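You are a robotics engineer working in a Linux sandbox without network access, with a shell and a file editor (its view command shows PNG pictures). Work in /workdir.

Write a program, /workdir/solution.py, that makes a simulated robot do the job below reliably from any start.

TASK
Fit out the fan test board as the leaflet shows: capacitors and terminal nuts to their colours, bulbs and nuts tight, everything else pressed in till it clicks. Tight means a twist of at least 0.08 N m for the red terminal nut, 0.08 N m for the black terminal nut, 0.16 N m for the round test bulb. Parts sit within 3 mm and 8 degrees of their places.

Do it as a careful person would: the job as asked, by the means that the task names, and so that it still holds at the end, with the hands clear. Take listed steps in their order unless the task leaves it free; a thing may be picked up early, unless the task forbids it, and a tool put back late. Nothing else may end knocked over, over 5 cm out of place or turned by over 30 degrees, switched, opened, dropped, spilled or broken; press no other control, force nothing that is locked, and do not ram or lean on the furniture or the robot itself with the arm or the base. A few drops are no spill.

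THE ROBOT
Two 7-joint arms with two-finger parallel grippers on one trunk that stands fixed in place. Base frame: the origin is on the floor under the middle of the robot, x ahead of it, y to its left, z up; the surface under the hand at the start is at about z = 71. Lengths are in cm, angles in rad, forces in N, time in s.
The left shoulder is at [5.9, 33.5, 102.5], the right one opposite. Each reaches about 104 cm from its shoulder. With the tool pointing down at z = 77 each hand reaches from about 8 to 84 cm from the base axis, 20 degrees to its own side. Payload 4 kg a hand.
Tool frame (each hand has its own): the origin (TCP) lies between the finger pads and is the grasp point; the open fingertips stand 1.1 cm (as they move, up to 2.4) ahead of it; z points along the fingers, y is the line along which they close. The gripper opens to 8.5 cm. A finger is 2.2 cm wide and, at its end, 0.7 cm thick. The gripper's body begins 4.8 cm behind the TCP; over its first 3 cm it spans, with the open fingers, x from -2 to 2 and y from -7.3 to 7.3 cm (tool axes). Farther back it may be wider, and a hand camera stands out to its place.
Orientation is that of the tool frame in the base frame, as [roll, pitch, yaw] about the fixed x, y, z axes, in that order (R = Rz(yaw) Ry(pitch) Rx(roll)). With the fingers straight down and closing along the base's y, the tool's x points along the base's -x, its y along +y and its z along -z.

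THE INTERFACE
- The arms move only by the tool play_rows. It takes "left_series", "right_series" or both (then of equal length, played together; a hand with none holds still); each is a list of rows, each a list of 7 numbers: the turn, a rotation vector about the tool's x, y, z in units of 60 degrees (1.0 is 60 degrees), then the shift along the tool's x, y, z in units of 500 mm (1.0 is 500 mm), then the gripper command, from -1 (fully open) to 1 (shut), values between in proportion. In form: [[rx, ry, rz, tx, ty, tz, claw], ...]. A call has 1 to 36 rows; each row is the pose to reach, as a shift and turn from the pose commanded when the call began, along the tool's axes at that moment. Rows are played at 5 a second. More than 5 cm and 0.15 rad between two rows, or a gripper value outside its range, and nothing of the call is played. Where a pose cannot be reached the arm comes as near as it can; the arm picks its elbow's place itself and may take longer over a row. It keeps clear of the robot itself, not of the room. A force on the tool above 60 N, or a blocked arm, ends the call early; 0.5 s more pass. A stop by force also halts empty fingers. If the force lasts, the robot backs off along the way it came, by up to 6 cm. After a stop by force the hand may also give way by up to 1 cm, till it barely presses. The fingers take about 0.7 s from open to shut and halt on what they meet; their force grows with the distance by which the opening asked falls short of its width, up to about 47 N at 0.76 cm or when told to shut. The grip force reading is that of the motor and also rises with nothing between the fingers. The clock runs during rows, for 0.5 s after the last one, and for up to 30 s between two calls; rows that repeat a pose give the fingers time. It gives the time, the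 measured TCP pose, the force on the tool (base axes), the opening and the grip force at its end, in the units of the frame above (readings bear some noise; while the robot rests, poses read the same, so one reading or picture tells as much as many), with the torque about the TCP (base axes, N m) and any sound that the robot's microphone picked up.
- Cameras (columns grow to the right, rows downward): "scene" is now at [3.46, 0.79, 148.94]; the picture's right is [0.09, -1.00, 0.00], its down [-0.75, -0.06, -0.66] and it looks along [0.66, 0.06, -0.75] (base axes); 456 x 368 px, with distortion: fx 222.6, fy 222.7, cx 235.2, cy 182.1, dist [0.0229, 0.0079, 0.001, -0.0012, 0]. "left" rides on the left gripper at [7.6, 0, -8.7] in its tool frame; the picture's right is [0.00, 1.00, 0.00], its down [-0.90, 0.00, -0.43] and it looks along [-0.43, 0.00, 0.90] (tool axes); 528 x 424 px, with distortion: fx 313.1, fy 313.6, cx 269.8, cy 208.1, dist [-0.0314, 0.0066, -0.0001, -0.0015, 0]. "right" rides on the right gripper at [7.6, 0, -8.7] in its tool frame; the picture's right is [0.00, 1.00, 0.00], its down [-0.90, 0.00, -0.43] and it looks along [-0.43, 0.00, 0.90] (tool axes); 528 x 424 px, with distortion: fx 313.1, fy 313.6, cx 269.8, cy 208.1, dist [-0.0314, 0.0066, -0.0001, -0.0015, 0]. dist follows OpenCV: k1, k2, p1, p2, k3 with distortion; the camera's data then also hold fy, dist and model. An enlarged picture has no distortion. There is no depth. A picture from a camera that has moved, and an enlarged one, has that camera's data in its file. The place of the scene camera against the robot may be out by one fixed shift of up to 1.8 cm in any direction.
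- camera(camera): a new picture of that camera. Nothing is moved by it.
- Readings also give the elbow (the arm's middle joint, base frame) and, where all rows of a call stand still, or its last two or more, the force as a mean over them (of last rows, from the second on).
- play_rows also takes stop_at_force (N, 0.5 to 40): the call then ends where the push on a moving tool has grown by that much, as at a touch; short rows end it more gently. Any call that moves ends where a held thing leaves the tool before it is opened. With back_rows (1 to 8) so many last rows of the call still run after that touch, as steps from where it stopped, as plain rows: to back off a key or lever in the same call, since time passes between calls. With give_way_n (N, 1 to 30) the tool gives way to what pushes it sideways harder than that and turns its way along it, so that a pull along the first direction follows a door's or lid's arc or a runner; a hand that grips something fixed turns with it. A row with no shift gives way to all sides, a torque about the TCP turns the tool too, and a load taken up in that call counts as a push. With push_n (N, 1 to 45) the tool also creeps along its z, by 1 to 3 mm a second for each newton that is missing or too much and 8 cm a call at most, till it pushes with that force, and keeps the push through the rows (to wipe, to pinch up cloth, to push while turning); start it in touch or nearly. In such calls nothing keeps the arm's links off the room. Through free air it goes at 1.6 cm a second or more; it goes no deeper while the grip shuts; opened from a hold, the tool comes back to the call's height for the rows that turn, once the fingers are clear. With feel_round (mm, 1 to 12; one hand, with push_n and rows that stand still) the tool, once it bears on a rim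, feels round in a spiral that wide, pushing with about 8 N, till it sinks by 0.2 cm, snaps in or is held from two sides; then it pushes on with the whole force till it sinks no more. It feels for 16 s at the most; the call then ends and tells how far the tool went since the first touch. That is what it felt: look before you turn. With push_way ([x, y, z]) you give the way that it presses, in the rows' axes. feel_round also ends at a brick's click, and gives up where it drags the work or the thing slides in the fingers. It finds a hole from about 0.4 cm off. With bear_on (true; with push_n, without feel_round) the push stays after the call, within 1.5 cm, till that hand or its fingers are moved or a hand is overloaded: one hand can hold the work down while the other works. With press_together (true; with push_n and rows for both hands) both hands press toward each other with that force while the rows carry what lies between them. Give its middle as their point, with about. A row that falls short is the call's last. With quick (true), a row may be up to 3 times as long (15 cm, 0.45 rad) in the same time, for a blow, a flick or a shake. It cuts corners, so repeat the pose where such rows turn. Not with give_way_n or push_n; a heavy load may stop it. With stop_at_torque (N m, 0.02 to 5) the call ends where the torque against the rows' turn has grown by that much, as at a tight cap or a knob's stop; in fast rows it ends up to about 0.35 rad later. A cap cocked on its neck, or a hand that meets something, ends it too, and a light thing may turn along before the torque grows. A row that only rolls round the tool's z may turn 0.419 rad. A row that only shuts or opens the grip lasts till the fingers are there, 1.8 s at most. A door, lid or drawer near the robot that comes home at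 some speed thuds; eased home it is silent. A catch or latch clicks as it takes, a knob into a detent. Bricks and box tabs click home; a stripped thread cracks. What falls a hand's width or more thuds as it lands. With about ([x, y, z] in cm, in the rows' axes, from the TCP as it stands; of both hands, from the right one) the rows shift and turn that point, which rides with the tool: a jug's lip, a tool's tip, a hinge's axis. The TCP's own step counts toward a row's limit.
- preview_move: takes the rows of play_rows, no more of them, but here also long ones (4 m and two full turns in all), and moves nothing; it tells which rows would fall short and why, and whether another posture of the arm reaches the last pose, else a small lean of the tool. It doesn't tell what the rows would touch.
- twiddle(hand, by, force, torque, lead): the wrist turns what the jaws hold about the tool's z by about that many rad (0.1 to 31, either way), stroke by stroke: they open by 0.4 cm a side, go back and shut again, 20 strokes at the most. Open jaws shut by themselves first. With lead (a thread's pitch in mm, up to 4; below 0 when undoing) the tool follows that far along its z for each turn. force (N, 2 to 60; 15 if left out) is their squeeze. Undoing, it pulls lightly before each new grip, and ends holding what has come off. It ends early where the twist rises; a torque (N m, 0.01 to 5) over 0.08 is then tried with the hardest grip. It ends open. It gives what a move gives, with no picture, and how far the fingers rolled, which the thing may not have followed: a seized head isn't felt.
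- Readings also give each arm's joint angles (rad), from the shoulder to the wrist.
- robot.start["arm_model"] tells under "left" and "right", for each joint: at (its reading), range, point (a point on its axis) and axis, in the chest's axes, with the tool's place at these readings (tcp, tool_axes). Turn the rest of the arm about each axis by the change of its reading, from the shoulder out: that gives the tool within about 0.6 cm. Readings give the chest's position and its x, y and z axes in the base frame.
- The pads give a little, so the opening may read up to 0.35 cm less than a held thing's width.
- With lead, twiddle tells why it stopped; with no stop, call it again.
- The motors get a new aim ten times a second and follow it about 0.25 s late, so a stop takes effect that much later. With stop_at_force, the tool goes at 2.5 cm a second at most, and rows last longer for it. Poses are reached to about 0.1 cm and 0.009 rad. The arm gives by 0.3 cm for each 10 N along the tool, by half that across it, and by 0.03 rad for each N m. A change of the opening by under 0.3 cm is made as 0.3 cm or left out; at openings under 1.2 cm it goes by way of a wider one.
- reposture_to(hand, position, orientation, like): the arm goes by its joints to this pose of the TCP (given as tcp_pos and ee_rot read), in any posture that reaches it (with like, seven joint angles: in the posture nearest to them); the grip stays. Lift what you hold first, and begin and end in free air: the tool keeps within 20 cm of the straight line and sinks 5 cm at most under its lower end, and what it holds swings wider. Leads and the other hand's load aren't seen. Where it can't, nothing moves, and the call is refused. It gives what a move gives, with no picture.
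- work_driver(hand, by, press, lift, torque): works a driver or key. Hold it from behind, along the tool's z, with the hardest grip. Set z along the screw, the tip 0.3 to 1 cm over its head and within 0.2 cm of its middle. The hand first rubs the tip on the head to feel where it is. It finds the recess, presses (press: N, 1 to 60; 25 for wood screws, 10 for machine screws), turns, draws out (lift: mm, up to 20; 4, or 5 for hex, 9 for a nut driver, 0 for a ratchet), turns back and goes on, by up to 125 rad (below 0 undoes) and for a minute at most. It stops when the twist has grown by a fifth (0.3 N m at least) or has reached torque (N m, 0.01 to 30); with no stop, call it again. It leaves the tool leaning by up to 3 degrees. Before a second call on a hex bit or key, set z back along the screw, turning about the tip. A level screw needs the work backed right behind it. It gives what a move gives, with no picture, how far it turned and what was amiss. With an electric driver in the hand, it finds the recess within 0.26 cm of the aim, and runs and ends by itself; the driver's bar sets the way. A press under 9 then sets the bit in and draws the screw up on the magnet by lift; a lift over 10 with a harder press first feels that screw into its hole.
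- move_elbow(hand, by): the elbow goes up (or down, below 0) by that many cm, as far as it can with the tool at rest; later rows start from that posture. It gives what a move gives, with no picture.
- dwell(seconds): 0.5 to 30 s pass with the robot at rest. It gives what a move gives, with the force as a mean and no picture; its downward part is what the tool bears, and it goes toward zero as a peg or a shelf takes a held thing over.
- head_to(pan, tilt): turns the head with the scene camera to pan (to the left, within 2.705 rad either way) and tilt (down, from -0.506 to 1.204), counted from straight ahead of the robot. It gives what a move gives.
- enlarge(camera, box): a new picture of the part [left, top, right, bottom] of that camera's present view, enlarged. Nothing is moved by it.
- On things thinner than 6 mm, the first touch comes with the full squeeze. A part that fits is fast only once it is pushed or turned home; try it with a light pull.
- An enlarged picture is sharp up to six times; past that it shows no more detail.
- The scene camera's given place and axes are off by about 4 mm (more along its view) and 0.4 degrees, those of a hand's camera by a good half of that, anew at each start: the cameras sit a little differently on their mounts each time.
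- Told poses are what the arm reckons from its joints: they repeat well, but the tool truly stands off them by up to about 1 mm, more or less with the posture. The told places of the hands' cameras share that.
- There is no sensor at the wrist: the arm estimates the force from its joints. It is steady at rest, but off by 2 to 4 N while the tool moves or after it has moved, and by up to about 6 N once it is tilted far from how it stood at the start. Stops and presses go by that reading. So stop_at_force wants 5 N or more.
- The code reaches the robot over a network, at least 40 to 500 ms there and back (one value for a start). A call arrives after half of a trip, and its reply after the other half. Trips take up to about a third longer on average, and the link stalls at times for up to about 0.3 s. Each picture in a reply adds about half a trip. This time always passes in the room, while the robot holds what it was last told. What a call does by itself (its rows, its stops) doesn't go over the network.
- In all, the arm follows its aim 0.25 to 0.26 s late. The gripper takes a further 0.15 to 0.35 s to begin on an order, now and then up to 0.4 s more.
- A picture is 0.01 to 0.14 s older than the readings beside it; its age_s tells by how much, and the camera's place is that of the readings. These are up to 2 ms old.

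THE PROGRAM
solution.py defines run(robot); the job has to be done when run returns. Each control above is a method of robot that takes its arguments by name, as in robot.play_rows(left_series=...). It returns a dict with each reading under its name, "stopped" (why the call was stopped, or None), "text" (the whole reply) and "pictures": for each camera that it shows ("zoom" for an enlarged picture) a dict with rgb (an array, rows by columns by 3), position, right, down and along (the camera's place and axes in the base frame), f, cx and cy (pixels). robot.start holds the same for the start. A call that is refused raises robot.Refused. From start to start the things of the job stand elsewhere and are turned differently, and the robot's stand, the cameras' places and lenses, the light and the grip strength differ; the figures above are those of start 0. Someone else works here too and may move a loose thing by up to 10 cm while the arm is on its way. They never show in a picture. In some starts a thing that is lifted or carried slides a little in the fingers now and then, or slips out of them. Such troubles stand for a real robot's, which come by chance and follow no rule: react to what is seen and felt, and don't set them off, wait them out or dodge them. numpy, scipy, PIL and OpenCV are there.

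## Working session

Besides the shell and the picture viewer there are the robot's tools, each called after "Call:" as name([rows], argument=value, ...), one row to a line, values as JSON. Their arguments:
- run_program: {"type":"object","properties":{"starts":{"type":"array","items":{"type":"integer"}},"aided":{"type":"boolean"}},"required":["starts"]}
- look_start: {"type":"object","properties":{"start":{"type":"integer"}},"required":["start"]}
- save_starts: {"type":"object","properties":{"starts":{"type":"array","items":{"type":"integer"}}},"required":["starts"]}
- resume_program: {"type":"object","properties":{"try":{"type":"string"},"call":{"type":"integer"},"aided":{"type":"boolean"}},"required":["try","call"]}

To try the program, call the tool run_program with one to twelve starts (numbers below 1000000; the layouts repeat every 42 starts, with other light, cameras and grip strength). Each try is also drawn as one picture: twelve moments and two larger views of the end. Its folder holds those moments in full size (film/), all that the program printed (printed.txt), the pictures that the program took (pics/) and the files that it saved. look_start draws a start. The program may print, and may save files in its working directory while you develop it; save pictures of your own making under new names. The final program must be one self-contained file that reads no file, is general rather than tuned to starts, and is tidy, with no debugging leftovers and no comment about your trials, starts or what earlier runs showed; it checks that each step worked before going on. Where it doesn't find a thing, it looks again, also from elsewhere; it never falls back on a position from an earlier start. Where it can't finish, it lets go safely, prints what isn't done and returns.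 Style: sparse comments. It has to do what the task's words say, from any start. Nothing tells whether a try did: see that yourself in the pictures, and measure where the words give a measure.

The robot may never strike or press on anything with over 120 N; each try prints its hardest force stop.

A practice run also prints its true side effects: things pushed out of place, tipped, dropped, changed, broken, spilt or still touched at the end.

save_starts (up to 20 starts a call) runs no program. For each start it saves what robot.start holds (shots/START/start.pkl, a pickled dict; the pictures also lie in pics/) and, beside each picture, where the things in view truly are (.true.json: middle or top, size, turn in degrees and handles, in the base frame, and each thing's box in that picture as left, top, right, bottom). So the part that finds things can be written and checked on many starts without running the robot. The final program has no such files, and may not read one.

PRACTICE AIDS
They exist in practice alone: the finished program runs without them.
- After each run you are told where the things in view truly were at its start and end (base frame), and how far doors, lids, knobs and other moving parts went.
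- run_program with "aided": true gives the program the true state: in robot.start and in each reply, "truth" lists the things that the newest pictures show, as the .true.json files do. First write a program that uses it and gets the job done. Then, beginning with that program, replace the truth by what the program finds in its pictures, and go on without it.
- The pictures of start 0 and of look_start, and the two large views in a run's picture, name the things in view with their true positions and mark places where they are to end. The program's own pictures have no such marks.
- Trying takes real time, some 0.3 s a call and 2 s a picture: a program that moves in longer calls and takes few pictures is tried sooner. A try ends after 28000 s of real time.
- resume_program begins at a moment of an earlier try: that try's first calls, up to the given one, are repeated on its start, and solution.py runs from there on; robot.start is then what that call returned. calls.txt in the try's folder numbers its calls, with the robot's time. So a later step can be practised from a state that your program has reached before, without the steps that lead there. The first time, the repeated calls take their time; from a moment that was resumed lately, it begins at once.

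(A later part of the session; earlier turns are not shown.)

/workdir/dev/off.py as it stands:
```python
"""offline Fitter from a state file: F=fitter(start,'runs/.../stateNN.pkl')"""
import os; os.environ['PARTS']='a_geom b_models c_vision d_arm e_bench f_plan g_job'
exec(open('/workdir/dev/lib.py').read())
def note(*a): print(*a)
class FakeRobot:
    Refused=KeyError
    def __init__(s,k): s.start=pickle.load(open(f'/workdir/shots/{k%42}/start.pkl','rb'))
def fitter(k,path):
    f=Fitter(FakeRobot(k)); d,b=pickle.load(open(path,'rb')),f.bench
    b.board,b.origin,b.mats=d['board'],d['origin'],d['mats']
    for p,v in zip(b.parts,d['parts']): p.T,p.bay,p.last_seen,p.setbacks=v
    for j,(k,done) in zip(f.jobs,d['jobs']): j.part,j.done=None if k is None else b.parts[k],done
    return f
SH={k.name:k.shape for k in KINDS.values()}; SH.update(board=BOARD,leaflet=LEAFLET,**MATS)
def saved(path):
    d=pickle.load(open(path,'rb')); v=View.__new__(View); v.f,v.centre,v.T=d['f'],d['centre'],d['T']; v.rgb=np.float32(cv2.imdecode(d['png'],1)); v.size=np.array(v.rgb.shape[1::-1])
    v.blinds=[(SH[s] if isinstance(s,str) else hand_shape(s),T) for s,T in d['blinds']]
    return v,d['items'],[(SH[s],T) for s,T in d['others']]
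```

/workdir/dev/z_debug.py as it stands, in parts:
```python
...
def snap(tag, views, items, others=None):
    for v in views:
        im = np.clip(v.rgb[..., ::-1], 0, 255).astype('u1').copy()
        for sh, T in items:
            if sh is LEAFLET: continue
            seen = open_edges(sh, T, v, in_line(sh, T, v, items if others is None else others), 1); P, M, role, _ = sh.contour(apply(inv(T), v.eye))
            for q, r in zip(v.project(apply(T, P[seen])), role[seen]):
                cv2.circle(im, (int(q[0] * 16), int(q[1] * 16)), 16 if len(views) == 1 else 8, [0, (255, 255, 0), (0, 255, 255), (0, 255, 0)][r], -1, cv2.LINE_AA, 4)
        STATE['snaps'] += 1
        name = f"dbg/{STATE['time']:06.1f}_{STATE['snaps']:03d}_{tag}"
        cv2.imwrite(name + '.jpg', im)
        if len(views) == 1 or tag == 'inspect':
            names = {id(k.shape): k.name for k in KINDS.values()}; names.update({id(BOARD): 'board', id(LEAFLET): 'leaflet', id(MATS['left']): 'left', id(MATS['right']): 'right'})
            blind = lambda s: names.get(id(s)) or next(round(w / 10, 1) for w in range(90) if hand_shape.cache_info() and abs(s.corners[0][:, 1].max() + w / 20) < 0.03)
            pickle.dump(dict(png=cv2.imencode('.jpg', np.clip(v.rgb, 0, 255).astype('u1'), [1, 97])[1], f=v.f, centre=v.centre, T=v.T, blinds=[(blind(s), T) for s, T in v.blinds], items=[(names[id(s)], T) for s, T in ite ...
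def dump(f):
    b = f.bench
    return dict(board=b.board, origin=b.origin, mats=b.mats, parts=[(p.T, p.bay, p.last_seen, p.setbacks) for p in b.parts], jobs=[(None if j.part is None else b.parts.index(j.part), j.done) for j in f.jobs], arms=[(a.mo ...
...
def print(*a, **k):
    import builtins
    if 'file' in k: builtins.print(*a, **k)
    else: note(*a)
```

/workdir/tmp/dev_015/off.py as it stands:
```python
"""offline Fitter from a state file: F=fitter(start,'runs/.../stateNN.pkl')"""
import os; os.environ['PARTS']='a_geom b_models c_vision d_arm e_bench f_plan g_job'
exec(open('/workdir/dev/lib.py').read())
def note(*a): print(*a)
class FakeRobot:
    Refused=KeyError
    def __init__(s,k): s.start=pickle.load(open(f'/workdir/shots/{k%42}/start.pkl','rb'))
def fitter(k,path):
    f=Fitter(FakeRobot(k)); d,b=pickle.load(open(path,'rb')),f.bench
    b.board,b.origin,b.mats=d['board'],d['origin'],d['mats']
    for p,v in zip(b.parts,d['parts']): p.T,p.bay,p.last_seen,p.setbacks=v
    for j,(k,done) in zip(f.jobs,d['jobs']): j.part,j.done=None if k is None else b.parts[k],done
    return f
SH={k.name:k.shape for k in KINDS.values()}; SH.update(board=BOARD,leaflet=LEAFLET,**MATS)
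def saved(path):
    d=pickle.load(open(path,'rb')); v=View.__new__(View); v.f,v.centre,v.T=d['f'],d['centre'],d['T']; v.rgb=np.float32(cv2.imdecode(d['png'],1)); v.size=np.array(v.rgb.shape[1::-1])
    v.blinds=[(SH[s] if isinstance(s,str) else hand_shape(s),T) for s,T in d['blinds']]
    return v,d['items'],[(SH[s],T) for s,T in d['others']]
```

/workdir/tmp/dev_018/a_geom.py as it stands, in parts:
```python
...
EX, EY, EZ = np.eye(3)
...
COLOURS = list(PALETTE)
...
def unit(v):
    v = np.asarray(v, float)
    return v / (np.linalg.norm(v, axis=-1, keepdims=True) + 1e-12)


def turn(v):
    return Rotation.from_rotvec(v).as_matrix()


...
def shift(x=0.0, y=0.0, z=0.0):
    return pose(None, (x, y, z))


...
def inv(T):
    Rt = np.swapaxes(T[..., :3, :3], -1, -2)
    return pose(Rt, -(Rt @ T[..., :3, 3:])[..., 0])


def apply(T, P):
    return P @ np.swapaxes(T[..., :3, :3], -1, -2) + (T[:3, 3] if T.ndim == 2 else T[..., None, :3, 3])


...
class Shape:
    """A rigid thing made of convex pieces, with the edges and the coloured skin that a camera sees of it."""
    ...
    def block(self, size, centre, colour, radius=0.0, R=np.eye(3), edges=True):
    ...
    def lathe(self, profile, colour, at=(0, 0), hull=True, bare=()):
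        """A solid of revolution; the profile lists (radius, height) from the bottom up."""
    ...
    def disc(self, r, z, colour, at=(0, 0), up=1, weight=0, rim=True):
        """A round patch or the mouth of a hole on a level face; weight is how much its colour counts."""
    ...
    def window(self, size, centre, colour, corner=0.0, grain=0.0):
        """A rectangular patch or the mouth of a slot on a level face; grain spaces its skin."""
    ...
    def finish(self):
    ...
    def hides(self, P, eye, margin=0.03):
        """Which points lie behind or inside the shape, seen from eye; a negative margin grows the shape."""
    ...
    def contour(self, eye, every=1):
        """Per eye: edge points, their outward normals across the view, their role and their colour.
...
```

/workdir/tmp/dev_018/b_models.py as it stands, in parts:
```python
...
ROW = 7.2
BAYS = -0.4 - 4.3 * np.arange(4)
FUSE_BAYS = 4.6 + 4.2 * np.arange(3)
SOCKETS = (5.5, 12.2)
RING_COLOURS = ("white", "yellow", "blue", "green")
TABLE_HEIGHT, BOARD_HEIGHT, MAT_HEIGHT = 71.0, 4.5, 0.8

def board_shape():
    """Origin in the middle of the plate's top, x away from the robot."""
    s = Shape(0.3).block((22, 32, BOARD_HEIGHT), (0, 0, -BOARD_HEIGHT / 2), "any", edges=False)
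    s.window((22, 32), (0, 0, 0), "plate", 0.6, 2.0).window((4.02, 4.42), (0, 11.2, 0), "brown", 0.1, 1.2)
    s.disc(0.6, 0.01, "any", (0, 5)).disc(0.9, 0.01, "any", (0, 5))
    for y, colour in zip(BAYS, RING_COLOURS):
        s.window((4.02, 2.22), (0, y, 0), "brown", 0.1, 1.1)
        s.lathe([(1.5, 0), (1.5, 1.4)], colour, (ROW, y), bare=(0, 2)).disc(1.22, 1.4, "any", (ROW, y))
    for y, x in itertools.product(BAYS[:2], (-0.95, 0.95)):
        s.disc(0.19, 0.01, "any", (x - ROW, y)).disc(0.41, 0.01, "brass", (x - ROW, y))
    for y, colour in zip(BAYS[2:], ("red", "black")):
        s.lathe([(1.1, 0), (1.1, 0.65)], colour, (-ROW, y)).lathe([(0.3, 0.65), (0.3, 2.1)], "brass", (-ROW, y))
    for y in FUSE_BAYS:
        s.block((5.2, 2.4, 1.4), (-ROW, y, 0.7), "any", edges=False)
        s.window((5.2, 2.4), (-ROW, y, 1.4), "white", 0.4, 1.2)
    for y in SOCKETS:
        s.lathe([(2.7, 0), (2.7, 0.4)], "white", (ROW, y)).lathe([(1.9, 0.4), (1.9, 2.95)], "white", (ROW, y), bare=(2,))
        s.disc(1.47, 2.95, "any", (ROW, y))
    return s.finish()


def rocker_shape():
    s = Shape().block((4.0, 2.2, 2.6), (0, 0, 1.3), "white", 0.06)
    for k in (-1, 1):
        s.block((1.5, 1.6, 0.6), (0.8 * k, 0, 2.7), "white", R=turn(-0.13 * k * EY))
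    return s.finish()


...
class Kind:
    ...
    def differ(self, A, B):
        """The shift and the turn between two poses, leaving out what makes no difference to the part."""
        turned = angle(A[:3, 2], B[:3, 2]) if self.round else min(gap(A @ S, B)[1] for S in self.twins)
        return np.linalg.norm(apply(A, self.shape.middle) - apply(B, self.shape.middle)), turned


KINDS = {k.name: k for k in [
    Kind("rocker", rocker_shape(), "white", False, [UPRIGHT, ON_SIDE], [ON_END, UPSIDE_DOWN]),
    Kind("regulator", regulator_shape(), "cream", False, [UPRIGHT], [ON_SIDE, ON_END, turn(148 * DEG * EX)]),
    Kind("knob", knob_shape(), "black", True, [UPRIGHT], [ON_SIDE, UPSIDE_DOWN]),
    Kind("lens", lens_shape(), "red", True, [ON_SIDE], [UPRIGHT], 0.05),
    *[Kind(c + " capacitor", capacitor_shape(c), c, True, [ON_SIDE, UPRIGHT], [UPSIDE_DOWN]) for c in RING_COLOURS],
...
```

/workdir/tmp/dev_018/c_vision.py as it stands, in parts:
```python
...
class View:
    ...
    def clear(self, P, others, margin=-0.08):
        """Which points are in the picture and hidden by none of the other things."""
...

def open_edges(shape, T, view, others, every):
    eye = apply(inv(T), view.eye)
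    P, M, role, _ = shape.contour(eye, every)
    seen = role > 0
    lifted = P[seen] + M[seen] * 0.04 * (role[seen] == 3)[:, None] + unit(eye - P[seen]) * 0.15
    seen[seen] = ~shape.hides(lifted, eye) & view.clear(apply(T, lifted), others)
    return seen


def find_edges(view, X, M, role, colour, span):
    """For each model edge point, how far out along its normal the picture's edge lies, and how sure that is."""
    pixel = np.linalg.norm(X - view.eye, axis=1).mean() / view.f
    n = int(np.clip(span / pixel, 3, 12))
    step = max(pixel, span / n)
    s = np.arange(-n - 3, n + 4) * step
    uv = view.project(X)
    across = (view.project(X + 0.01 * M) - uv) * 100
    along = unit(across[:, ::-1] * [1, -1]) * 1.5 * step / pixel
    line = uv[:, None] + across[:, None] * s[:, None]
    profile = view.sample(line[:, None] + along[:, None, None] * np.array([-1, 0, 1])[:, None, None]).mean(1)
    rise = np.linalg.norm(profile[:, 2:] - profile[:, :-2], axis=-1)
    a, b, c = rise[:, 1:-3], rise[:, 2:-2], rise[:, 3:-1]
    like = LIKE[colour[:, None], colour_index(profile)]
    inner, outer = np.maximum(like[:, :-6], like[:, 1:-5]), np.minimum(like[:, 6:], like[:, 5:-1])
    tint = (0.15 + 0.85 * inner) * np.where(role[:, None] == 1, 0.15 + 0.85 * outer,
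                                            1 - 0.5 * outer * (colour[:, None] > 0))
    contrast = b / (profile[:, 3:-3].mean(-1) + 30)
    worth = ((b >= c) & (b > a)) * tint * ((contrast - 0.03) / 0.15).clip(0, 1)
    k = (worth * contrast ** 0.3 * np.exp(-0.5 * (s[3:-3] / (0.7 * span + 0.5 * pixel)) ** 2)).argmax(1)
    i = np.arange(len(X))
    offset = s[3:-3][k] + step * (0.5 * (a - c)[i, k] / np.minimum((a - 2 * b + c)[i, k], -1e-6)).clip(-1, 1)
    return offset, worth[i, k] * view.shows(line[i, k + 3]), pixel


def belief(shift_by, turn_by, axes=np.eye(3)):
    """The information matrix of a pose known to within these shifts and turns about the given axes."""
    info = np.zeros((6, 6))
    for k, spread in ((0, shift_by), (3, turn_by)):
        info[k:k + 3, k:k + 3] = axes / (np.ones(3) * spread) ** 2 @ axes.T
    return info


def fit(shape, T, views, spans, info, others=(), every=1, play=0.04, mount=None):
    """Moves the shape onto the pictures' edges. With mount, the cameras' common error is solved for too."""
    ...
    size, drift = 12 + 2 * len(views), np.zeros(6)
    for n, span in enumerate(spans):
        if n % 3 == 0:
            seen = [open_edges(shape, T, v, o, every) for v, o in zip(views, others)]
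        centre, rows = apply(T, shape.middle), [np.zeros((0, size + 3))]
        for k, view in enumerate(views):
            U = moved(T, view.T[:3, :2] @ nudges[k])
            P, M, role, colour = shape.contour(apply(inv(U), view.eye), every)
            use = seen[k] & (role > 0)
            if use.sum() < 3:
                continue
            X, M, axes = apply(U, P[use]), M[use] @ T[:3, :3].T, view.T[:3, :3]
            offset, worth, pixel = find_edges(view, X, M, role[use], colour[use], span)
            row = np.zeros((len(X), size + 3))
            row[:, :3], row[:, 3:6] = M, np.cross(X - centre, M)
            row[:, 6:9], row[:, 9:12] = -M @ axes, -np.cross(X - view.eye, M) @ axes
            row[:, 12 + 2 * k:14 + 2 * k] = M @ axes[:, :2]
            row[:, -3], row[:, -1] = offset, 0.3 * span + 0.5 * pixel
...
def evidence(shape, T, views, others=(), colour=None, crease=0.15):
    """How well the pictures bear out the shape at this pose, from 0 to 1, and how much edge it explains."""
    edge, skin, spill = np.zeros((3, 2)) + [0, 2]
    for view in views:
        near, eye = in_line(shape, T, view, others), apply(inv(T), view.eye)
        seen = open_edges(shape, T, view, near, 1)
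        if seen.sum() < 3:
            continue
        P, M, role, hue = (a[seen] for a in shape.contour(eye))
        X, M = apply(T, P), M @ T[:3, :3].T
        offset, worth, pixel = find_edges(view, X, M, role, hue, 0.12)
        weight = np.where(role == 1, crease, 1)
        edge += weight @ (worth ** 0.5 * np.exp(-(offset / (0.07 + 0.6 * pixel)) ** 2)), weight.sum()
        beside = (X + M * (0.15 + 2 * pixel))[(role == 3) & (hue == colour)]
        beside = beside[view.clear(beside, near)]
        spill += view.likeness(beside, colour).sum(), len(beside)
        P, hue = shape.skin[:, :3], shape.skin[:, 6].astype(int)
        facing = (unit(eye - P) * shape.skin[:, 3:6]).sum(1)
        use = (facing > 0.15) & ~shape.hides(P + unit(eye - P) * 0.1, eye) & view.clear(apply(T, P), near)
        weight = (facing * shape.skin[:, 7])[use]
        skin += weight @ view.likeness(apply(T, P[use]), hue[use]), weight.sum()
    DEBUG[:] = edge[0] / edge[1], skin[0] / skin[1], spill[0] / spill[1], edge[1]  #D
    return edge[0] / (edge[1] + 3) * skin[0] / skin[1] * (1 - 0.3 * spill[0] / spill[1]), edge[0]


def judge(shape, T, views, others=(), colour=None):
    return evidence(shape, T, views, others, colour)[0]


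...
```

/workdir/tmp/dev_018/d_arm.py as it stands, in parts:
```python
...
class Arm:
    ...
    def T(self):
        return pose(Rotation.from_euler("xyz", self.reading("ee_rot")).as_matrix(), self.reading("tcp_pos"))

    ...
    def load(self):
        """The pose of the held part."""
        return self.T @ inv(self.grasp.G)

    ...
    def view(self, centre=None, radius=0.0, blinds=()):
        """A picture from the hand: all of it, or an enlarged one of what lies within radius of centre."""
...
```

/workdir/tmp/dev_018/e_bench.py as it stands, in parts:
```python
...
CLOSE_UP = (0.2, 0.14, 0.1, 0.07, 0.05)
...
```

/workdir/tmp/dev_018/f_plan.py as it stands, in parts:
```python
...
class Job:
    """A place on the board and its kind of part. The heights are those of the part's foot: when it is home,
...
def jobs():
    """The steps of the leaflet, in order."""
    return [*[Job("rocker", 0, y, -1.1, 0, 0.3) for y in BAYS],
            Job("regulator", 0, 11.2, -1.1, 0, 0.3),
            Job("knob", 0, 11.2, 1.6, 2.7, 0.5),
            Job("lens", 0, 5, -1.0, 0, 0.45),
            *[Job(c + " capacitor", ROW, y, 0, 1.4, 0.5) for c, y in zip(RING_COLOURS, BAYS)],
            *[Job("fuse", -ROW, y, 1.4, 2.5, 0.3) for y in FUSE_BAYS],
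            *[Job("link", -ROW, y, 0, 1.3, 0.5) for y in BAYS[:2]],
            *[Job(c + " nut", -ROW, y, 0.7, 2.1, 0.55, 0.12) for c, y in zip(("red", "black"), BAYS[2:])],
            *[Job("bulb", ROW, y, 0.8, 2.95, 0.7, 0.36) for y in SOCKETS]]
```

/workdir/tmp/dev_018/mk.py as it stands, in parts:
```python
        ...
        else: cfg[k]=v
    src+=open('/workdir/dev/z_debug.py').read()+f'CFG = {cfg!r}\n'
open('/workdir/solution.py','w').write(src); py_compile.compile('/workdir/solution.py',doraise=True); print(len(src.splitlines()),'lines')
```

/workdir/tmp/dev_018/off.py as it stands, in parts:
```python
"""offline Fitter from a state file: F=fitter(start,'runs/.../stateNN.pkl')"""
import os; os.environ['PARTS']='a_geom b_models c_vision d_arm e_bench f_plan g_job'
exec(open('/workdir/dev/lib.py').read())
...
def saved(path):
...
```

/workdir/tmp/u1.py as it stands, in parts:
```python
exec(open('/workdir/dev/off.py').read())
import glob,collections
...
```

Call:
run_program(starts=[1,7], aided=true)

```text
start 1: the program ran to its end; ended at 248 s after 132 calls; force stops 0; side effects: none; picture: runs/019_start1/film.png
truly, at the start (base frame, cm): fan test board middle [70.5, 4.0, 74.7], turned -90.0 degrees; white rocker module middle [52.6, -6.2, 72.1], turned -64.0 degrees; white rocker module middle [65.0, -24.3, 72.9], turned -68.0 degrees; white rocker module middle [52.2, -30.7, 72.9], turned 135.0 degrees; white rocker module middle [59.2, -36.6, 72.9], turned -20.0 degrees; cream regulator module middle [53.7, -12.9, 73.5], turned 25.0 degrees; black regulator knob middle [72.1, -23.1, 72.7], turned 79.0 degrees; red neon lens middle [52.6, -24.6, 72.6], turned 81.0 degrees; white test capacitor middle [79.5, -19.9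, 72.6], turned -51.0 degrees; yellow test capacitor middle [74.4, -35.5, 73.0], turned 178.0 degrees; blue test capacitor middle [86.7, -28.6, 72.2], turned 101.0 degrees; green test capacitor middle [86.4, -20.4, 72.2], turned -13.0 degrees; porcelain fuse carrier middle [63.3, 38.4, 72.9], turned 107.0 degrees; porcelain fuse carrier middle [61.5, 28.2, 72.8], turned -164.0 degrees; porcelain fuse carrier middle [52.6, 34.2, 72.8], turned 151.0 degrees; black shorting link middle [52.2, 27.2, 72.5], turned 161.0 degrees
truly, at the end (base frame, cm): fan test board middle [70.5, 4.0, 74.7], turned -90.0 degrees; white rocker module middle [52.6, -6.2, 72.1], turned -64.0 degrees; white rocker module middle [65.0, -24.3, 72.9], turned -68.0 degrees; white rocker module middle [52.2, -30.7, 72.9], turned 135.0 degrees; white rocker module middle [59.2, -36.6, 72.9], turned -20.0 degrees; cream regulator module middle [53.7, -12.9, 73.5], turned 25.0 degrees; black regulator knob middle [72.1, -23.1, 72.7], turned 79.0 degrees; white test capacitor middle [79.5, -19.9, 72.6], turned -51.0 degrees; yellow test capacitor middle [74.4, -35.5, 73.0], turned 178.0 degrees; blue test capacitor middle [86.7, -28.6, 72.2], turned 101.0 degrees; green test capacitor middle [86.4, -20.4, 72.2], turned -13.0 degrees; porcelain fuse carrier middle [63.3, 38.4, 72.9], turned 107.0 degrees; porcelain fuse carrier middle [61.5, 28.2, 72.8], turned -164.0 degrees; porcelain fuse carrier middle [52.6, 34.2, 72.8], turned 150.0 degrees; black shorting link middle [51.8, 27.3, 72.5], turned 172.0 degrees; black shorting link middle [60.2, 43.8, 72.5], turned -121.0 degrees

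start 7: the program ran to its end; ended at 233 s after 126 calls; force stops 0; side effects: none; picture: runs/019_start7/film.png
truly, at the start (base frame, cm): fan test board middle [55.5, -11.0, 74.7], turned -90.0 degrees; white rocker module middle [47.7, -30.6, 72.9], turned 174.0 degrees; white rocker module middle [55.2, -30.8, 72.9], turned 44.0 degrees; white rocker module middle [47.6, -49.0, 72.9], turned -74.0 degrees; white rocker module middle [40.4, -53.8, 72.9], turned -87.0 degrees; cream regulator module middle [43.6, -43.1, 73.7], turned -76.0 degrees; black regulator knob middle [37.1, -20.3, 71.9], turned -172.0 degrees; red neon lens middle [54.3, -36.5, 72.6], turned 110.0 degrees; white test capacitor middle [61.6, -40.4, 73.0], turned -154.0 degrees; yellow test capacitor middle [70.3, -35.4, 72.2], turned -1.0 degrees; blue test capacitor middle [71.1, -46.8, 72.2], turned -105.0 degrees; green test capacitor middle [58.2, -51.1, 73.0], turned -36.0 degrees; porcelain fuse carrier middle [44.1, 28.6, 72.9], turned -60.0 degrees; porcelain fuse carrier middle [43.3, 10.8, 72.8], turned -105.0 degrees; porcelain fuse carrier middle [50.4, 12.4, 73.7], turned -86.0 degrees; black shorting link middle [37.1, 17.7, 72.5], turned -154.0 degrees
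truly, at the end (base frame, cm): fan test board middle [55.5, -11.0, 74.7], turned -90.0 degrees; white rocker module middle [47.7, -30.6, 72.9], turned 174.0 degrees; white rocker module middle [55.2, -30.8, 72.9], turned 44.0 degrees; white rocker module middle [47.6, -49.0, 72.9], turned -74.0 degrees; white rocker module middle [40.4, -53.8, 72.9], turned -87.0 degrees; cream regulator module middle [43.6, -43.1, 73.7], turned -76.0 degrees; black regulator knob middle [37.1, -20.3, 71.9], turned -172.0 degrees; red neon lens middle [54.3, -36.5, 72.6], turned 110.0 degrees; white test capacitor middle [61.6, -40.4, 73.0], turned -154.0 degrees; yellow test capacitor middle [70.3, -35.4, 72.2], turned -1.0 degrees; blue test capacitor middle [71.1, -46.8, 72.2], turned -105.0 degrees; green test capacitor middle [58.2, -51.1, 73.0], turned -36.0 degrees; porcelain fuse carrier middle [44.1, 28.6, 72.9], turned -60.0 degrees; porcelain fuse carrier middle [43.3, 10.8, 72.8], turned -105.0 degrees; porcelain fuse carrier middle [50.4, 12.4, 73.7], turned -86.0 degrees; black shorting link middle [37.1, 17.7, 72.5], turned -154.0 degrees
```

```bash
cd /workdir; sed 's/  */ /g' runs/019_start1/log.txt | cut -c1-140 | head -64
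```

```text
 0.0 board 0.28 [71.85 2.89 75.51]
 12.7 ! left play_rows {'left hand out of reach, approached as far as the arm can': 'row 21 (row 21: joint 4 at its end (1 is at the shoulde
 14.2 ! left play_rows {'left hand out of reach, approached as far as the arm can': 'row 3 (row 3: joint 4 at its end (1 is at the shoulder)
 18.5 UNWIND left (35.618647588435465, 0.5562786231319496) [-0.27 0.63 -0.5 1.4 0.2 1.27 0.32] (array([[ 0.44, 1.34, -0. , 0.03, 0. , 1.77, 
 21.8 ! left play_rows {'left hand out of reach, approached as far as the arm can': 'row 9 (row 9: joint 4 at its end (1 is at the shoulder)
 25.7 ! left play_rows {'left hand out of reach, approached as far as the arm can': 'row 13 (row 13: joint 4 at its end (1 is at the shoulde
 27.4 ! left play_rows {'left hand out of reach, approached as far as the arm can': 'row 1 (row 1: joint 4 at its end (1 is at the shoulder)
 28.8 ! left play_rows {'left hand out of reach, approached as far as the arm can': 'row 1 (row 1: joint 4 at its end (1 is at the shoulder)
 31.8 ! left play_rows {'left hand out of reach, approached as far as the arm can': 'row 10 (row 10: joint 4 at its end (1 is at the shoulde
 31.8 left 0 touch [0. 0. 0.] [0. 0. 0.] F [ 0.9 -0.6 0.4] M [-0.25 0.1 -0.05]
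 34.1 left 0 push35 [ 0.04 -0.09 -2.58] [-0.24 -0.34 -0.06] F [-7. 2.7 25.4] M [ 0.1 0.35 -0.07]
 38.2 ! left play_rows {'left hand out of reach, approached as far as the arm can': 'row 1 (row 1: joint 4 at its end (1 is at the shoulder)
 39.3 ! left play_rows {'left hand out of reach, approached as far as the arm can': 'row 1 (row 1: joint 4 at its end (1 is at the shoulder)
 41.2 ! left play_rows {'left hand out of reach, approached as far as the arm can': 'row 4 (row 4: joint 4 at its end (1 is at the shoulder)
 43.9 ! left play_rows {'left hand out of reach, approached as far as the arm can': 'row 8 (row 8: joint 4 at its end (1 is at the shoulder)
 43.9 left 0 give2 [0.62 1.75 0.01] [ 0.69 -0.23 0.53] F [ 6.3 13.5 29.6] M [ 0.42 -0.17 -0.33]
 44.8 ! left play_rows {'left hand out of reach, approached as far as the arm can': 'row 1 (row 1: joint 4 at its end (1 is at the shoulder)
 44.8 left 0 give2b [0.56 1.62 0.01] [ 1.21 -0.41 0.43] F [ 6.5 14.5 30.7] M [ 0.37 -0.1 -0.21]
 45.6 ! left play_rows {'left hand out of reach, approached as far as the arm can': 'row 1 (row 1: joint 4 at its end (1 is at the shoulder)
 47.0 ! left play_rows {'left hand out of reach, approached as far as the arm can': 'row 1 (row 1: joint 4 at its end (1 is at the shoulder)
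 48.5 ! left play_rows {'left hand out of reach, approached as far as the arm can': 'row 1 (row 1: joint 4 at its end (1 is at the shoulder)
 52.0 left 0 give4 [ 0.09 -0.01 -0.03] [-0.53 -0.28 -0.19] F [-11.9 -15.1 1.4] M [-0.11 0.3 -0.05]
 54.6 ! left play_rows stopped in row 6 (left hand): the arm was blocked (hand on something outside); the commanded pose is now the m {'left
 54.6 left 0 give4b [0.86 1.91 0. ] [ 0.4 -0.28 0.76] F [ -9.6 -17.4 -29.9] M [-0.23 -0.02 -0.19]
 57.8 ! left play_rows {'left hand out of reach, approached as far as the arm can': 'row 1 (row 1: joint 4 at its end (1 is at the shoulder)
 58.9 ! left play_rows {'left hand out of reach, approached as far as the arm can': 'row 1 (row 1: joint 4 at its end (1 is at the shoulder)
 61.2 ! left play_rows {'left hand out of reach, approached as far as the arm can': 'row 6 (row 6: joint 4 at its end (1 is at the shoulder)
 62.8 left 0 [ 0. 0. -0.7] [0. 0. 0.] [-0.23 -0.12 -0.12] F [-2. 2.7 10.4] M [-0.22 0.37 -0.08]
 64.5 left 0 [ 0. 0. -1.4] [-0.01 0.01 0. ] [-0.35 -0.23 -0.07] F [-4.2 3.9 18.8] M [-0.21 0.51 -0.07]
 66.2 left 0 [ 0.3 0. -1.4] [0.01 0. 0. ] [-0.35 0.11 -0.07] F [-7.3 3.3 19.1] M [-0.22 0.6 -0.05]
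 68.0 left 0 [ 0.3 0.3 -1.4] [0.01 0. 0. ] [-0.35 0.11 -0.18] F [-5.9 0.5 18.7] M [-0.16 0.57 -0.01]
 69.6 left 0 [-0.3 0.3 -1.4] [-0.03 0.01 0.01] [-0.41 -0.8 -0.19] F [ 1.7 -0.5 16.5] M [-0.17 0.35 -0.05]
 71.2 left 0 [-0.3 -0.3 -1.4] [-0.02 -0.01 0.01] [-0.11 -0.63 -0.06] F [-0.6 5.9 17.5] M [-0.16 0.42 -0.13]
 72.9 left 0 [ 0. 0. -1.4] [0. 0. 0.] [-0.3 -0.23 -0.07] F [-4.5 3.5 18.4] M [-0.17 0.5 -0.06]
 74.5 left 0 [0. 0. 0.] [-0.01 -0.02 0. ] [-0.11 0.06 -0. ] F [0.2 0.8 2.1] M [-0.23 0.29 -0.02]
 76.3 ! left play_rows {'left hand out of reach, approached as far as the arm can': 'row 2 (row 2: joint 4 at its end (1 is at the shoulder)
 88.0 left 30 touch [0. 0. 0.] [0. 0. 0.] F [0.4 0.3 0.7] M [-0.07 -0.15 0.13]
 90.2 left 30 push35 [0.01 0.01 0. ] [-0.05 -0.8 -0.43] F [-14.3 3.8 36.7] M [0.15 0.19 0.17]
 98.0 left 30 give2 [-0.03 0. -0.01] [-0.05 -1.49 0.03] F [-1.1 -0.2 35.9] M [0.1 0.02 0.16]
 100.7 ! left play_rows stopped in row 8 (left hand): the arm was blocked; the commanded pose is now the measured one 
 100.7 left 30 give2b [-0.02 -0.01 -0.01] [-0.04 -2.46 -0.03] F [ 0.9 -0.2 4.2] M [-0.04 0.13 0.17]
 108.6 left 30 give4 [-0.02 -0.03 0. ] [ 0.16 -1.6 -0.03] F [-4.6 0. 34.8] M [0.16 0.08 0.2 ]
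 110.8 left 30 give4b [-0.07 0. 0.01] [ 0.02 -2.58 0.11] F [-1.5 -0.7 45.9] M [ 0.16 -0.05 0.19]
 118.2 left 30 [ 0. 0. -0.7] [ 0. -0.01 0. ] [ 0.05 -0.29 0.03] F [-3.8 0.8 9.6] M [0.08 0. 0.22]
 119.8 left 30 [ 0. 0. -1.4] [-0.01 -0.01 0. ] [-0.05 -0.46 0.03] F [-7.7 1.9 18.7] M [0.14 0.07 0.23]
 121.5 left 30 [ 0.3 0. -1.4] [ 0.04 -0.04 0.02] [-0.05 -0.17 0.03] F [-11.3 1.2 19.1] M [0.13 0.11 0.28]
 123.1 left 30 [ 0.3 0.3 -1.4] [ 0.06 -0.03 0.02] [-0.2 -0.17 -0.06] F [-11.1 -0.4 19. ] M [0.09 0.13 0.26]
 124.7 left 30 [-0.3 0.3 -1.4] [ 0.01 -0.03 0.02] [-0.39 -1.09 -0.06] F [ 2. -2.5 15.3] M [ 0.02 -0.23 0.27]
 126.4 left 30 [-0.3 -0.3 -1.4] [ 0.02 -0.05 0.02] [ 0.01 -1.09 0.06] F [ 0.7 2.3 16. ] M [ 0.15 -0.18 0.22]
 128.0 left 30 [ 0. 0. -1.4] [ 0.04 -0.04 0.02] [-0.05 -0.57 0.14] F [-5.1 1.5 17.5] M [ 0.13 -0.04 0.26]
 129.6 left 30 [0. 0. 0.] [-0.03 0.03 0. ] [ 0. -0. -0.06] F [ 0.6 -0.8 -0.4] M [ 0.12 -0.1 0.22]
 148.7 right 0 touch [0. 0. 0.] [0. 0. 0.] F [-0.8 0.6 0.8] M [ 0.08 0.03 -0.01]
 150.9 right 0 push35 [0.03 0.03 0. ] [-0.17 -0.11 -0.11] F [-14.3 -6.9 34.8] M [-0.48 0.48 -0.02]
 158.7 right 0 give2 [0.01 0.01 0. ] [ 0.29 -0.58 0. ] F [-2.9 -2. 35.2] M [-0.2 0.13 -0.22]
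 161.5 ! right play_rows stopped in row 8 (right hand): the arm was blocked (hand on something outside); the commanded pose is now the 
 161.5 right 0 give2b [0.07 0.01 0. ] [ 0.29 -0.18 0.17] F [-1.6 0.2 2.1] M [-0.04 -0.03 -0.04]
 169.4 right 0 give4 [-0.01 0.01 0. ] [-0. -0.58 -0.06] F [-3.5 -1.2 32.3] M [-0.34 0.11 -0.02]
 172.1 ! right play_rows stopped in row 8 (right hand): the arm was blocked (hand on something outside); the commanded pose is now the 
 172.1 right 0 give4b [ 0.06 -0.01 0.02] [-0. -0.24 -0.17] F [-0.2 -0.3 0.5] M [ 0.03 0.09 -0.27]
 179.6 right 0 [ 0. 0. -0.7] [0.01 0.02 0. ] [ 0.11 -0.12 0.06] F [-3.8 -2.3 10.5] M [0.03 0.09 0.04]
 181.2 right 0 [ 0. 0. -1.4] [0.03 0.03 0. ] [ 0.11 -0.12 0. ] F [-7.7 -5.2 19.6] M [0.27 0.23 0.08]
 182.9 right 0 [ 0.3 0. -1.4] [ 0.18 0.07 -0.01] [0.11 0.06 0.11] F [-10.2 -4.7 20.5] M [-0.09 0.22 -0.35]
 184.5 right 0 [ 0.3 0.3 -1.4] [0.36 0.2 0. ] [ 0.11 -0. 0.11] F [-9.4 -7.6 20.5] M [ 0.27 0.33 -0.08]
 186.1 right 0 [-0.3 0.3 -1.4] [0.34 0.2 0. ] [ 0.11 -0.97 -0.11] F [ 0.9 -4.1 16.8] M [-0.04 0.09 -0.21]
```

```bash
cd /workdir
cat > tmp/u2.py <<'EOF'
exec(open('/workdir/dev/off.py').read())
import glob
src=open('/workdir/dev/b_models.py').read()
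def variant(drop):
    s=src[src.index('def board_shape'):src.index('def rocker_shape')]
    s=s.replace('for y, colour in zip(BAYS[2:], ("red", "black")):','for y, colour in []:')
    g=dict(globals()); exec(s,g); return g['board_shape']()
B=variant(1)
feat={}
for c,y in zip(('red','black'),BAYS[2:]):
    feat[c]=(Shape(0.15).lathe([(1.1,0),(1.1,0.65)],c).lathe([(0.3,0.65),(0.3,2.1)],'brass').finish(),(-ROW,y))
for k,y in enumerate(BAYS[:2]):
    s=Shape(0.1).block((3,1,.1),(0,0,-.05),'any',edges=False)
    for x in(-.95,.95): s.disc(0.19,0.01,'any',(x,0)).disc(0.41,0.01,'brass',(x,0))
    feat[f'link{k}']=(s.finish(),(-ROW,y))
for c,y in zip(RING_COLOURS,BAYS): feat[c+'ring']=(Shape(0.15).lathe([(1.5,0),(1.5,1.4)],c,bare=(0,2)).disc(1.22,1.4,'any').finish(),(ROW,y))
for k,y in enumerate(SOCKETS): feat[f'sock{k}']=(Shape(0.15).lathe([(2.7,0),(2.7,0.4)],'white').lathe([(1.9,0.4),(1.9,2.95)],'white',bare=(2,)).disc(1.47,2.95,'any').finish(),(ROW,y))
for k,y in enumerate(FUSE_BAYS): feat[f'fuse{k}']=(Shape(0.15).block((5.2,2.4,1.4),(0,0,.7),'any',edges=False).window((5.2,2.4),(0,0,1.4),'white',.4,1.2).finish(),(-ROW,y))
for k,y in enumerate(BAYS): feat[f'slot{k}']=(Shape(0.15).block((3,1,.1),(0,0,-.05),'any',edges=False).window((4.02,2.22),(0,0,0),'brown',.1,1.1).finish(),(0,y))
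feat['lens']=(Shape(0.1).block((3,1,.1),(0,0,-.05),'any',edges=False).disc(.6,.01,'any').disc(.9,.01,'any').finish(),(0,5))
feat['reg']=(Shape(0.15).block((3,1,.1),(0,0,-.05),'any',edges=False).window((4.02,4.42),(0,0,0),'brown',.1,1.1).finish(),(0,11.2))
res={k:[] for k in feat}
for p in sorted(glob.glob('runs/018_start*/dbg/*_board.pkl')):
    if 'start9' in p and float(p[-20:-14])>580 or 'start17' in p and float(p[-20:-14])>520: continue
    v,items,others=saved(p); T=fit(B,items[0][1],[v],(0.3,)+CLOSE_UP,belief((1,1,0.04),(0.002,0.002,0.02)),others,play=0.005)
    if judge(B,T,[v],others)<0.3 or v.f>1500: continue
    for k,(s,at) in feat.items():
        U=T@shift(*at)
        n=open_edges(s,U,v,others,1).sum(); full=(s.contour(apply(inv(U),v.eye))[2]>0).sum()
        if n<0.6*full: continue
        W=fit(s,U,[v],(0.35,0.3)+CLOSE_UP,belief((1,1,0.002),0.0005),others,play=0.002)
        res[k].append((inv(U)@W)[:2,3])
for k,r in res.items():
    if r: print(k,len(r),np.median(r,0).round(2),np.subtract(*np.percentile(r,[75,25],0)).round(2))
EOF
python3 tmp/u2.py
```

```text
red 16 [-0.03 -0.22] [0.03 0.06]
black 32 [ 0.1  -0.18] [0.15 0.03]
link0 14 [ 0.01 -0.  ] [0.01 0.02]
link1 22 [0. 0.] [0.02 0.02]
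whitering 4 [-0.03 -0.  ] [0.02 0.03]
yellowring 9 [-0.01  0.  ] [0.   0.01]
bluering 11 [-0.  0.] [0.01 0.01]
greenring 11 [-0.    0.01] [0.01 0.01]
sock0 6 [-0. -0.] [0.01 0.01]
sock1 7 [-0. -0.] [0.01 0.  ]
fuse0 4 [0. 0.] [0. 0.]
fuse1 7 [ 0.01 -0.  ] [0.01 0.  ]
fuse2 9 [ 0. -0.] [0.01 0.01]
slot0 3 [ 0. -0.] [0. 0.]
slot1 14 [-0. -0.] [0.01 0.  ]
slot2 14 [-0.  0.] [0.01 0.01]
slot3 11 [-0.01  0.01] [0.01 0.  ]
lens 17 [-0.  0.] [0.02 0.01]
reg 6 [ 0. -0.] [0.01 0.  ]
```

```bash
cd /workdir; cat > tmp/u3.py <<'EOF'
exec(open('/workdir/tmp/u2.py').read().split("feat={}")[0])
V=[]
for p in sorted(glob.glob('runs/018_start*/dbg/*_board.pkl')):
    if 'start9' in p and float(p[-20:-14])>150 or 'start17' in p and float(p[-20:-14])>300: continue
    v,items,others=saved(p); T=fit(B,items[0][1],[v],(0.3,)+CLOSE_UP,belief((1,1,0.04),(0.002,0.002,0.02)),others,play=0.005)
    if judge(B,T,[v],others)<0.3: continue
    v.T=inv(T)@v.T; v.blinds=[(s,inv(T)@U) for s,U in v.blinds+others]; V.append(v)
base=lambda: Shape(0.1).block((.1,.1,.1),(0,0,-.05),'any',edges=False)
for c,y in (('red',-9.2),('black',-13.5)):
    W=[v for v in V if v.clear(np.array([[-7.2,y,1.5]]),[])[0]]
    for nm,s,z in [('studtop',base().disc(.3,0,'brass').finish(),2.1)]+[(f'basetop{r}',base().disc(r,0,c).finish(),.65) for r in (1.05,1.1,1.15)]:
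        U=fit(s,shift(-7.2,y,z),W,(.3,.25,.2)+CLOSE_UP,belief(1,.0001),play=.002); print(c,nm,len(W),U[:3,3].round(2),round(judge(s,U,W),2))
for z in (0,.1,.2):
  s=base().disc(.41,0,'brass').disc(.19,0,'any').finish(); W=[v for v in V if v.clear(np.array([[-7.2-.95,-4.7,.5]]),[])[0]]
  U=fit(s,shift(-8.15,-4.7,z),W,CLOSE_UP,belief(1,.0001),play=.002); print('linkhole',U[:3,3].round(2),round(judge(s,U,W),2))
EOF
python3 tmp/u3.py; python3 - <<'EOF'
import pickle,glob
seen={}
for p in sorted(glob.glob('/workdir/runs/018_start*/dbg/*_stands.pkl')):
    d=pickle.load(open(p,'rb'))
    for t in d['truth'] or []:
        if t['name'] not in seen or t['foot_top_z'][0]>74: seen.setdefault(t['name'],set()).add((tuple(t['size']),tuple(t['foot_top_z'])))
for k,v in seen.items(): print(k,sorted(v))
EOF
```

```text
red studtop 16 [-7.19 -9.2   1.74] 0.0
red basetop1.05 16 [-7.19 -9.15  0.59] 0.0
red basetop1.1 16 [-7.19 -9.19  0.51] 0.0
red basetop1.15 16 [-7.18 -9.2   0.37] 0.0
black studtop 27 [ -7.2  -13.49   1.78] 0.0
black basetop1.05 27 [ -7.21 -13.48   0.6 ] 0.0
black basetop1.1 27 [ -7.2  -13.49   0.52] 0.0
black basetop1.15 27 [ -7.21 -13.49   0.42] 0.0
linkhole [-8.15 -4.69  0.03] 0.0
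linkhole [-8.15 -4.69  0.03] 0.0
linkhole [-8.15 -4.69  0.03] 0.0
fan test board [((32.0, 22.0, 7.5), (71.0, 78.5))]
white rocker module [((2.2, 4.0, 3.1), (74.3, 77.9)), ((2.2, 4.0, 3.1), (74.4, 77.5)), ((2.2, 4.0, 3.1), (74.8, 78.0))]
cream regulator module [((4.4, 4.0, 3.8), (71.8, 75.6)), ((4.4, 4.0, 3.8), (74.4, 78.2))]
black regulator knob [((2.6, 2.6, 1.8), (70.8, 73.9)), ((2.6, 2.6, 1.8), (77.2, 79.0))]
red neon lens [((1.7, 1.7, 2.6), (71.6, 73.6)), ((1.7, 1.7, 2.6), (74.7, 77.3))]
white test capacitor [((2.4, 2.4, 4.6), (70.5, 73.8)), ((2.4, 2.4, 4.6), (75.6, 80.2)), ((2.4, 2.4, 4.6), (75.8, 80.7))]
yellow test capacitor [((2.4, 2.4, 4.6), (70.7, 74.6)), ((2.4, 2.4, 4.6), (76.0, 80.7))]
blue test capacitor [((2.4, 2.4, 4.6), (70.5, 73.9)), ((2.4, 2.4, 4.6), (75.6, 80.3))]
green test capacitor [((2.4, 2.4, 4.6), (70.9, 73.5)), ((2.4, 2.4, 4.6), (75.6, 80.3))]
porcelain fuse carrier [((2.0, 4.6, 3.5), (71.0, 73.0)), ((2.0, 4.6, 3.5), (75.9, 79.4))]
black shorting link [((1.4, 3.2, 3.5), (71.8, 73.2)), ((1.4, 3.2, 3.5), (74.5, 78.0)), ((1.4, 3.2, 3.5), (74.6, 78.1))]
```

```bash
cd /workdir; python3 - <<'EOF'
import re
p='dev/b_models.py'; s=open(p).read()
s=s.replace('FUSE_BAYS = 4.6 + 4.2 * np.arange(3)\n','FUSE_BAYS = 4.6 + 4.2 * np.arange(3)\nTERMINALS = {"red": -9.2, "black": -13.5}\n')
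s=s.replace('''    for y, colour in zip(BAYS[2:], ("red", "black")):
        s.lathe([(1.1, 0), (1.1, 0.65)], colour, (-ROW, y)).lathe([(0.3, 0.65), (0.3, 2.1)], "brass", (-ROW, y))''','''    for colour, y in TERMINALS.items():
        s.lathe([(1.1, 0), (1.1, 0.5)], colour, (-ROW, y)).lathe([(0.3, 0.5), (0.3, 1.8)], "brass", (-ROW, y))''')
s=s.replace('s.block((1.5, 1.6, 0.6), (0.8 * k, 0, 2.7), "white", R=turn(-0.13 * k * EY))','s.block((1.9, 1.6, 0.6), (0.6 * k, 0, 2.68), "white", R=turn(-0.13 * k * EY))')
open(p,'w').write(s)
p='dev/c_vision.py'; s=open(p).read()
old=s[s.index('def open_edges'):s.index('def find_edges')]
new='''def open_edges(shape, T, view, others, every):
    """Caps the edges' roles: at 0 where they are hidden, at a crease where a white part lies behind its own outline."""
    eye = apply(inv(T), view.eye)
    P, M, role, colour = shape.contour(eye, every)
    seen = role > 0
    lifted = P[seen] + M[seen] * 0.04 * (role[seen] == 3)[:, None] + unit(eye - P[seen]) * 0.15
    seen[seen] = ~shape.hides(lifted, eye) & view.clear(apply(T, lifted), others)
    inner = seen & (role == 3) & (colour == COLOURS.index("white")) & (shape.reach < 5)
    inner[inner] = shape.hides(2 * (P + 0.15 * M)[inner] - eye, eye)
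    return 3 * seen - 2 * inner


'''
s=s.replace(old,new)
s=s.replace('''            use = seen[k] & (role > 0)
''','''            role = np.minimum(role, seen[k])
            use = role > 0
''')
s=s.replace('''        seen = open_edges(shape, T, view, near, 1)
        if seen.sum() < 3:
            continue
        P, M, role, hue = (a[seen] for a in shape.contour(eye))
''','''        P, M, role, hue = shape.contour(eye)
        role = np.minimum(role, open_edges(shape, T, view, near, 1))
        if np.count_nonzero(role) < 3:
            continue
        P, M, role, hue = (a[role > 0] for a in (P, M, role, hue))
''')
open(p,'w').write(s)
p='dev/z_debug.py'; s=open(p).read()
s=s.replace("items if others is None else others), 1); P, M, role, _ = sh.contour(apply(inv(T), v.eye))","items if others is None else others), 1); P, M, role, _ = sh.contour(apply(inv(T), v.eye)); role = np.minimum(role, seen); seen = role > 0")
open(p,'w').write(s)
p='dev/f_plan.py'; s=open(p).read()
s=s.replace('''*[Job(c + " capacitor", ROW, y, 0, 1.4, 0.5)''','''*[Job(c + " capacitor", ROW, y, 0.1, 1.4, 0.5)''')
s=s.replace('''*[Job("link", -ROW, y, 0, 1.3, 0.5)''','''*[Job("link", -ROW, y, 0.2, 1.3, 0.5)''')
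s=s.replace('''*[Job(c + " nut", -ROW, y, 0.7, 2.1, 0.55, 0.12) for c, y in zip(("red", "black"), BAYS[2:])],''','''*[Job(c + " nut", -ROW, y, 0.55, 1.8, 0.3, 0.12) for c, y in TERMINALS.items()],''')
open(p,'w').write(s)
EOF
grep -n "open_edges" dev/*.py | grep -v "^dev/z_\|def open"
cat > tmp/u4.py <<'EOF'
# labelled in-hand set: (path, kind, true pose)
exec(open('/workdir/dev/off.py').read())
import glob
out=[]
for run in sorted(glob.glob('runs/018_start*')):
    groups=[]
    for p in sorted(glob.glob(run+'/dbg/*_hand.pkl')):
        t=float(p.split('/')[-1][:6])
        if run.endswith('t9') and 580<t<760 or run.endswith('t17') and t>520 or run.endswith('t0') and 340<t<450: continue
        d=pickle.load(open(p,'rb')); name,T=d['items'][0]; k=KINDS[name]; c=apply(T,k.shape.middle); tool=d['blinds'][0][1]; w=d['blinds'][0][0]
        th=min(d['truth'],key=lambda t:np.linalg.norm(np.array(t['centre'])-c)) if d['truth'] else None
        e=np.linalg.norm(np.array(th['centre'])-c) if th else 9
        mount=inv(tool)@d['T']; G=inv(tool)@T
        key=(name,tuple(mount[:3,3].round(2)))
        if not groups or groups[-1][0][0]!=key or abs(groups[-1][0][1]-w)>0.3 or t-groups[-1][-1][6]>22 and name!='bulb' or t-groups[-1][-1][6]>60: groups.append([])
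        groups[-1].append((key,w,p,tool,G,e,t))
    for g in groups:
        k=KINDS[g[0][0][0]]; good=[x for x in g if x[5]<0.24 or x[5]>2]
        if not good: print('nogood',g[0][2][5:],k.name); continue
        ref=good[0] if good[0][5]>2 else min(good,key=lambda x:x[5])
        for x in g:
            d=k.differ(x[4],ref[4]); ok=d[0]<0.15 and d[1]<0.07 or k.name=='bulb'
            out.append((x[2],k.name,x[3]@(x[4] if ok else ref[4]),x[3],x[1]))
            if not ok: print('fixed',x[2][9:],k.name,np.round(d,2))
pickle.dump(out,open('data/hands.pkl','wb')); print(len(out))
EOF
python3 tmp/u4.py
```

```text
dev/c_vision.py:134:            seen = [open_edges(shape, T, v, o, every) for v, o in zip(views, others)]
dev/c_vision.py:178:        role = np.minimum(role, open_edges(shape, T, view, near, 1))
dev/lib.py:14:        seen=open_edges(sh,T,v,in_line(sh,T,v,others),1); P,M,role,_=sh.contour(apply(inv(T),v.eye))
fixed start14/dbg/0160.0_019_hand.pkl white capacitor [0.73 0.2 ]
fixed start16/dbg/0173.2_019_hand.pkl fuse [0.78 0.02]
fixed start16/dbg/0436.9_048_hand.pkl link [0.63 0.02]
fixed start16/dbg/0440.5_049_hand.pkl link [0.63 0.02]
nogood 018_start16/dbg/0465.7_051_hand.pkl link
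fixed start17/dbg/0202.1_026_hand.pkl lens [0.74 0.28]
fixed start17/dbg/0209.3_027_hand.pkl lens [0.75 0.28]
fixed start17/dbg/0211.9_029_hand.pkl lens [0.74 0.28]
fixed start17/dbg/0222.8_031_hand.pkl lens [0.76 0.28]
fixed start17/dbg/0265.9_036_hand.pkl red nut [0.35 0.3 ]
fixed start3/dbg/0167.8_022_hand.pkl white capacitor [0.19 0.08]
nogood 018_start3/dbg/0485.4_059_hand.pkl green capacitor
nogood 018_start3/dbg/0520.7_062_hand.pkl green capacitor
187
```

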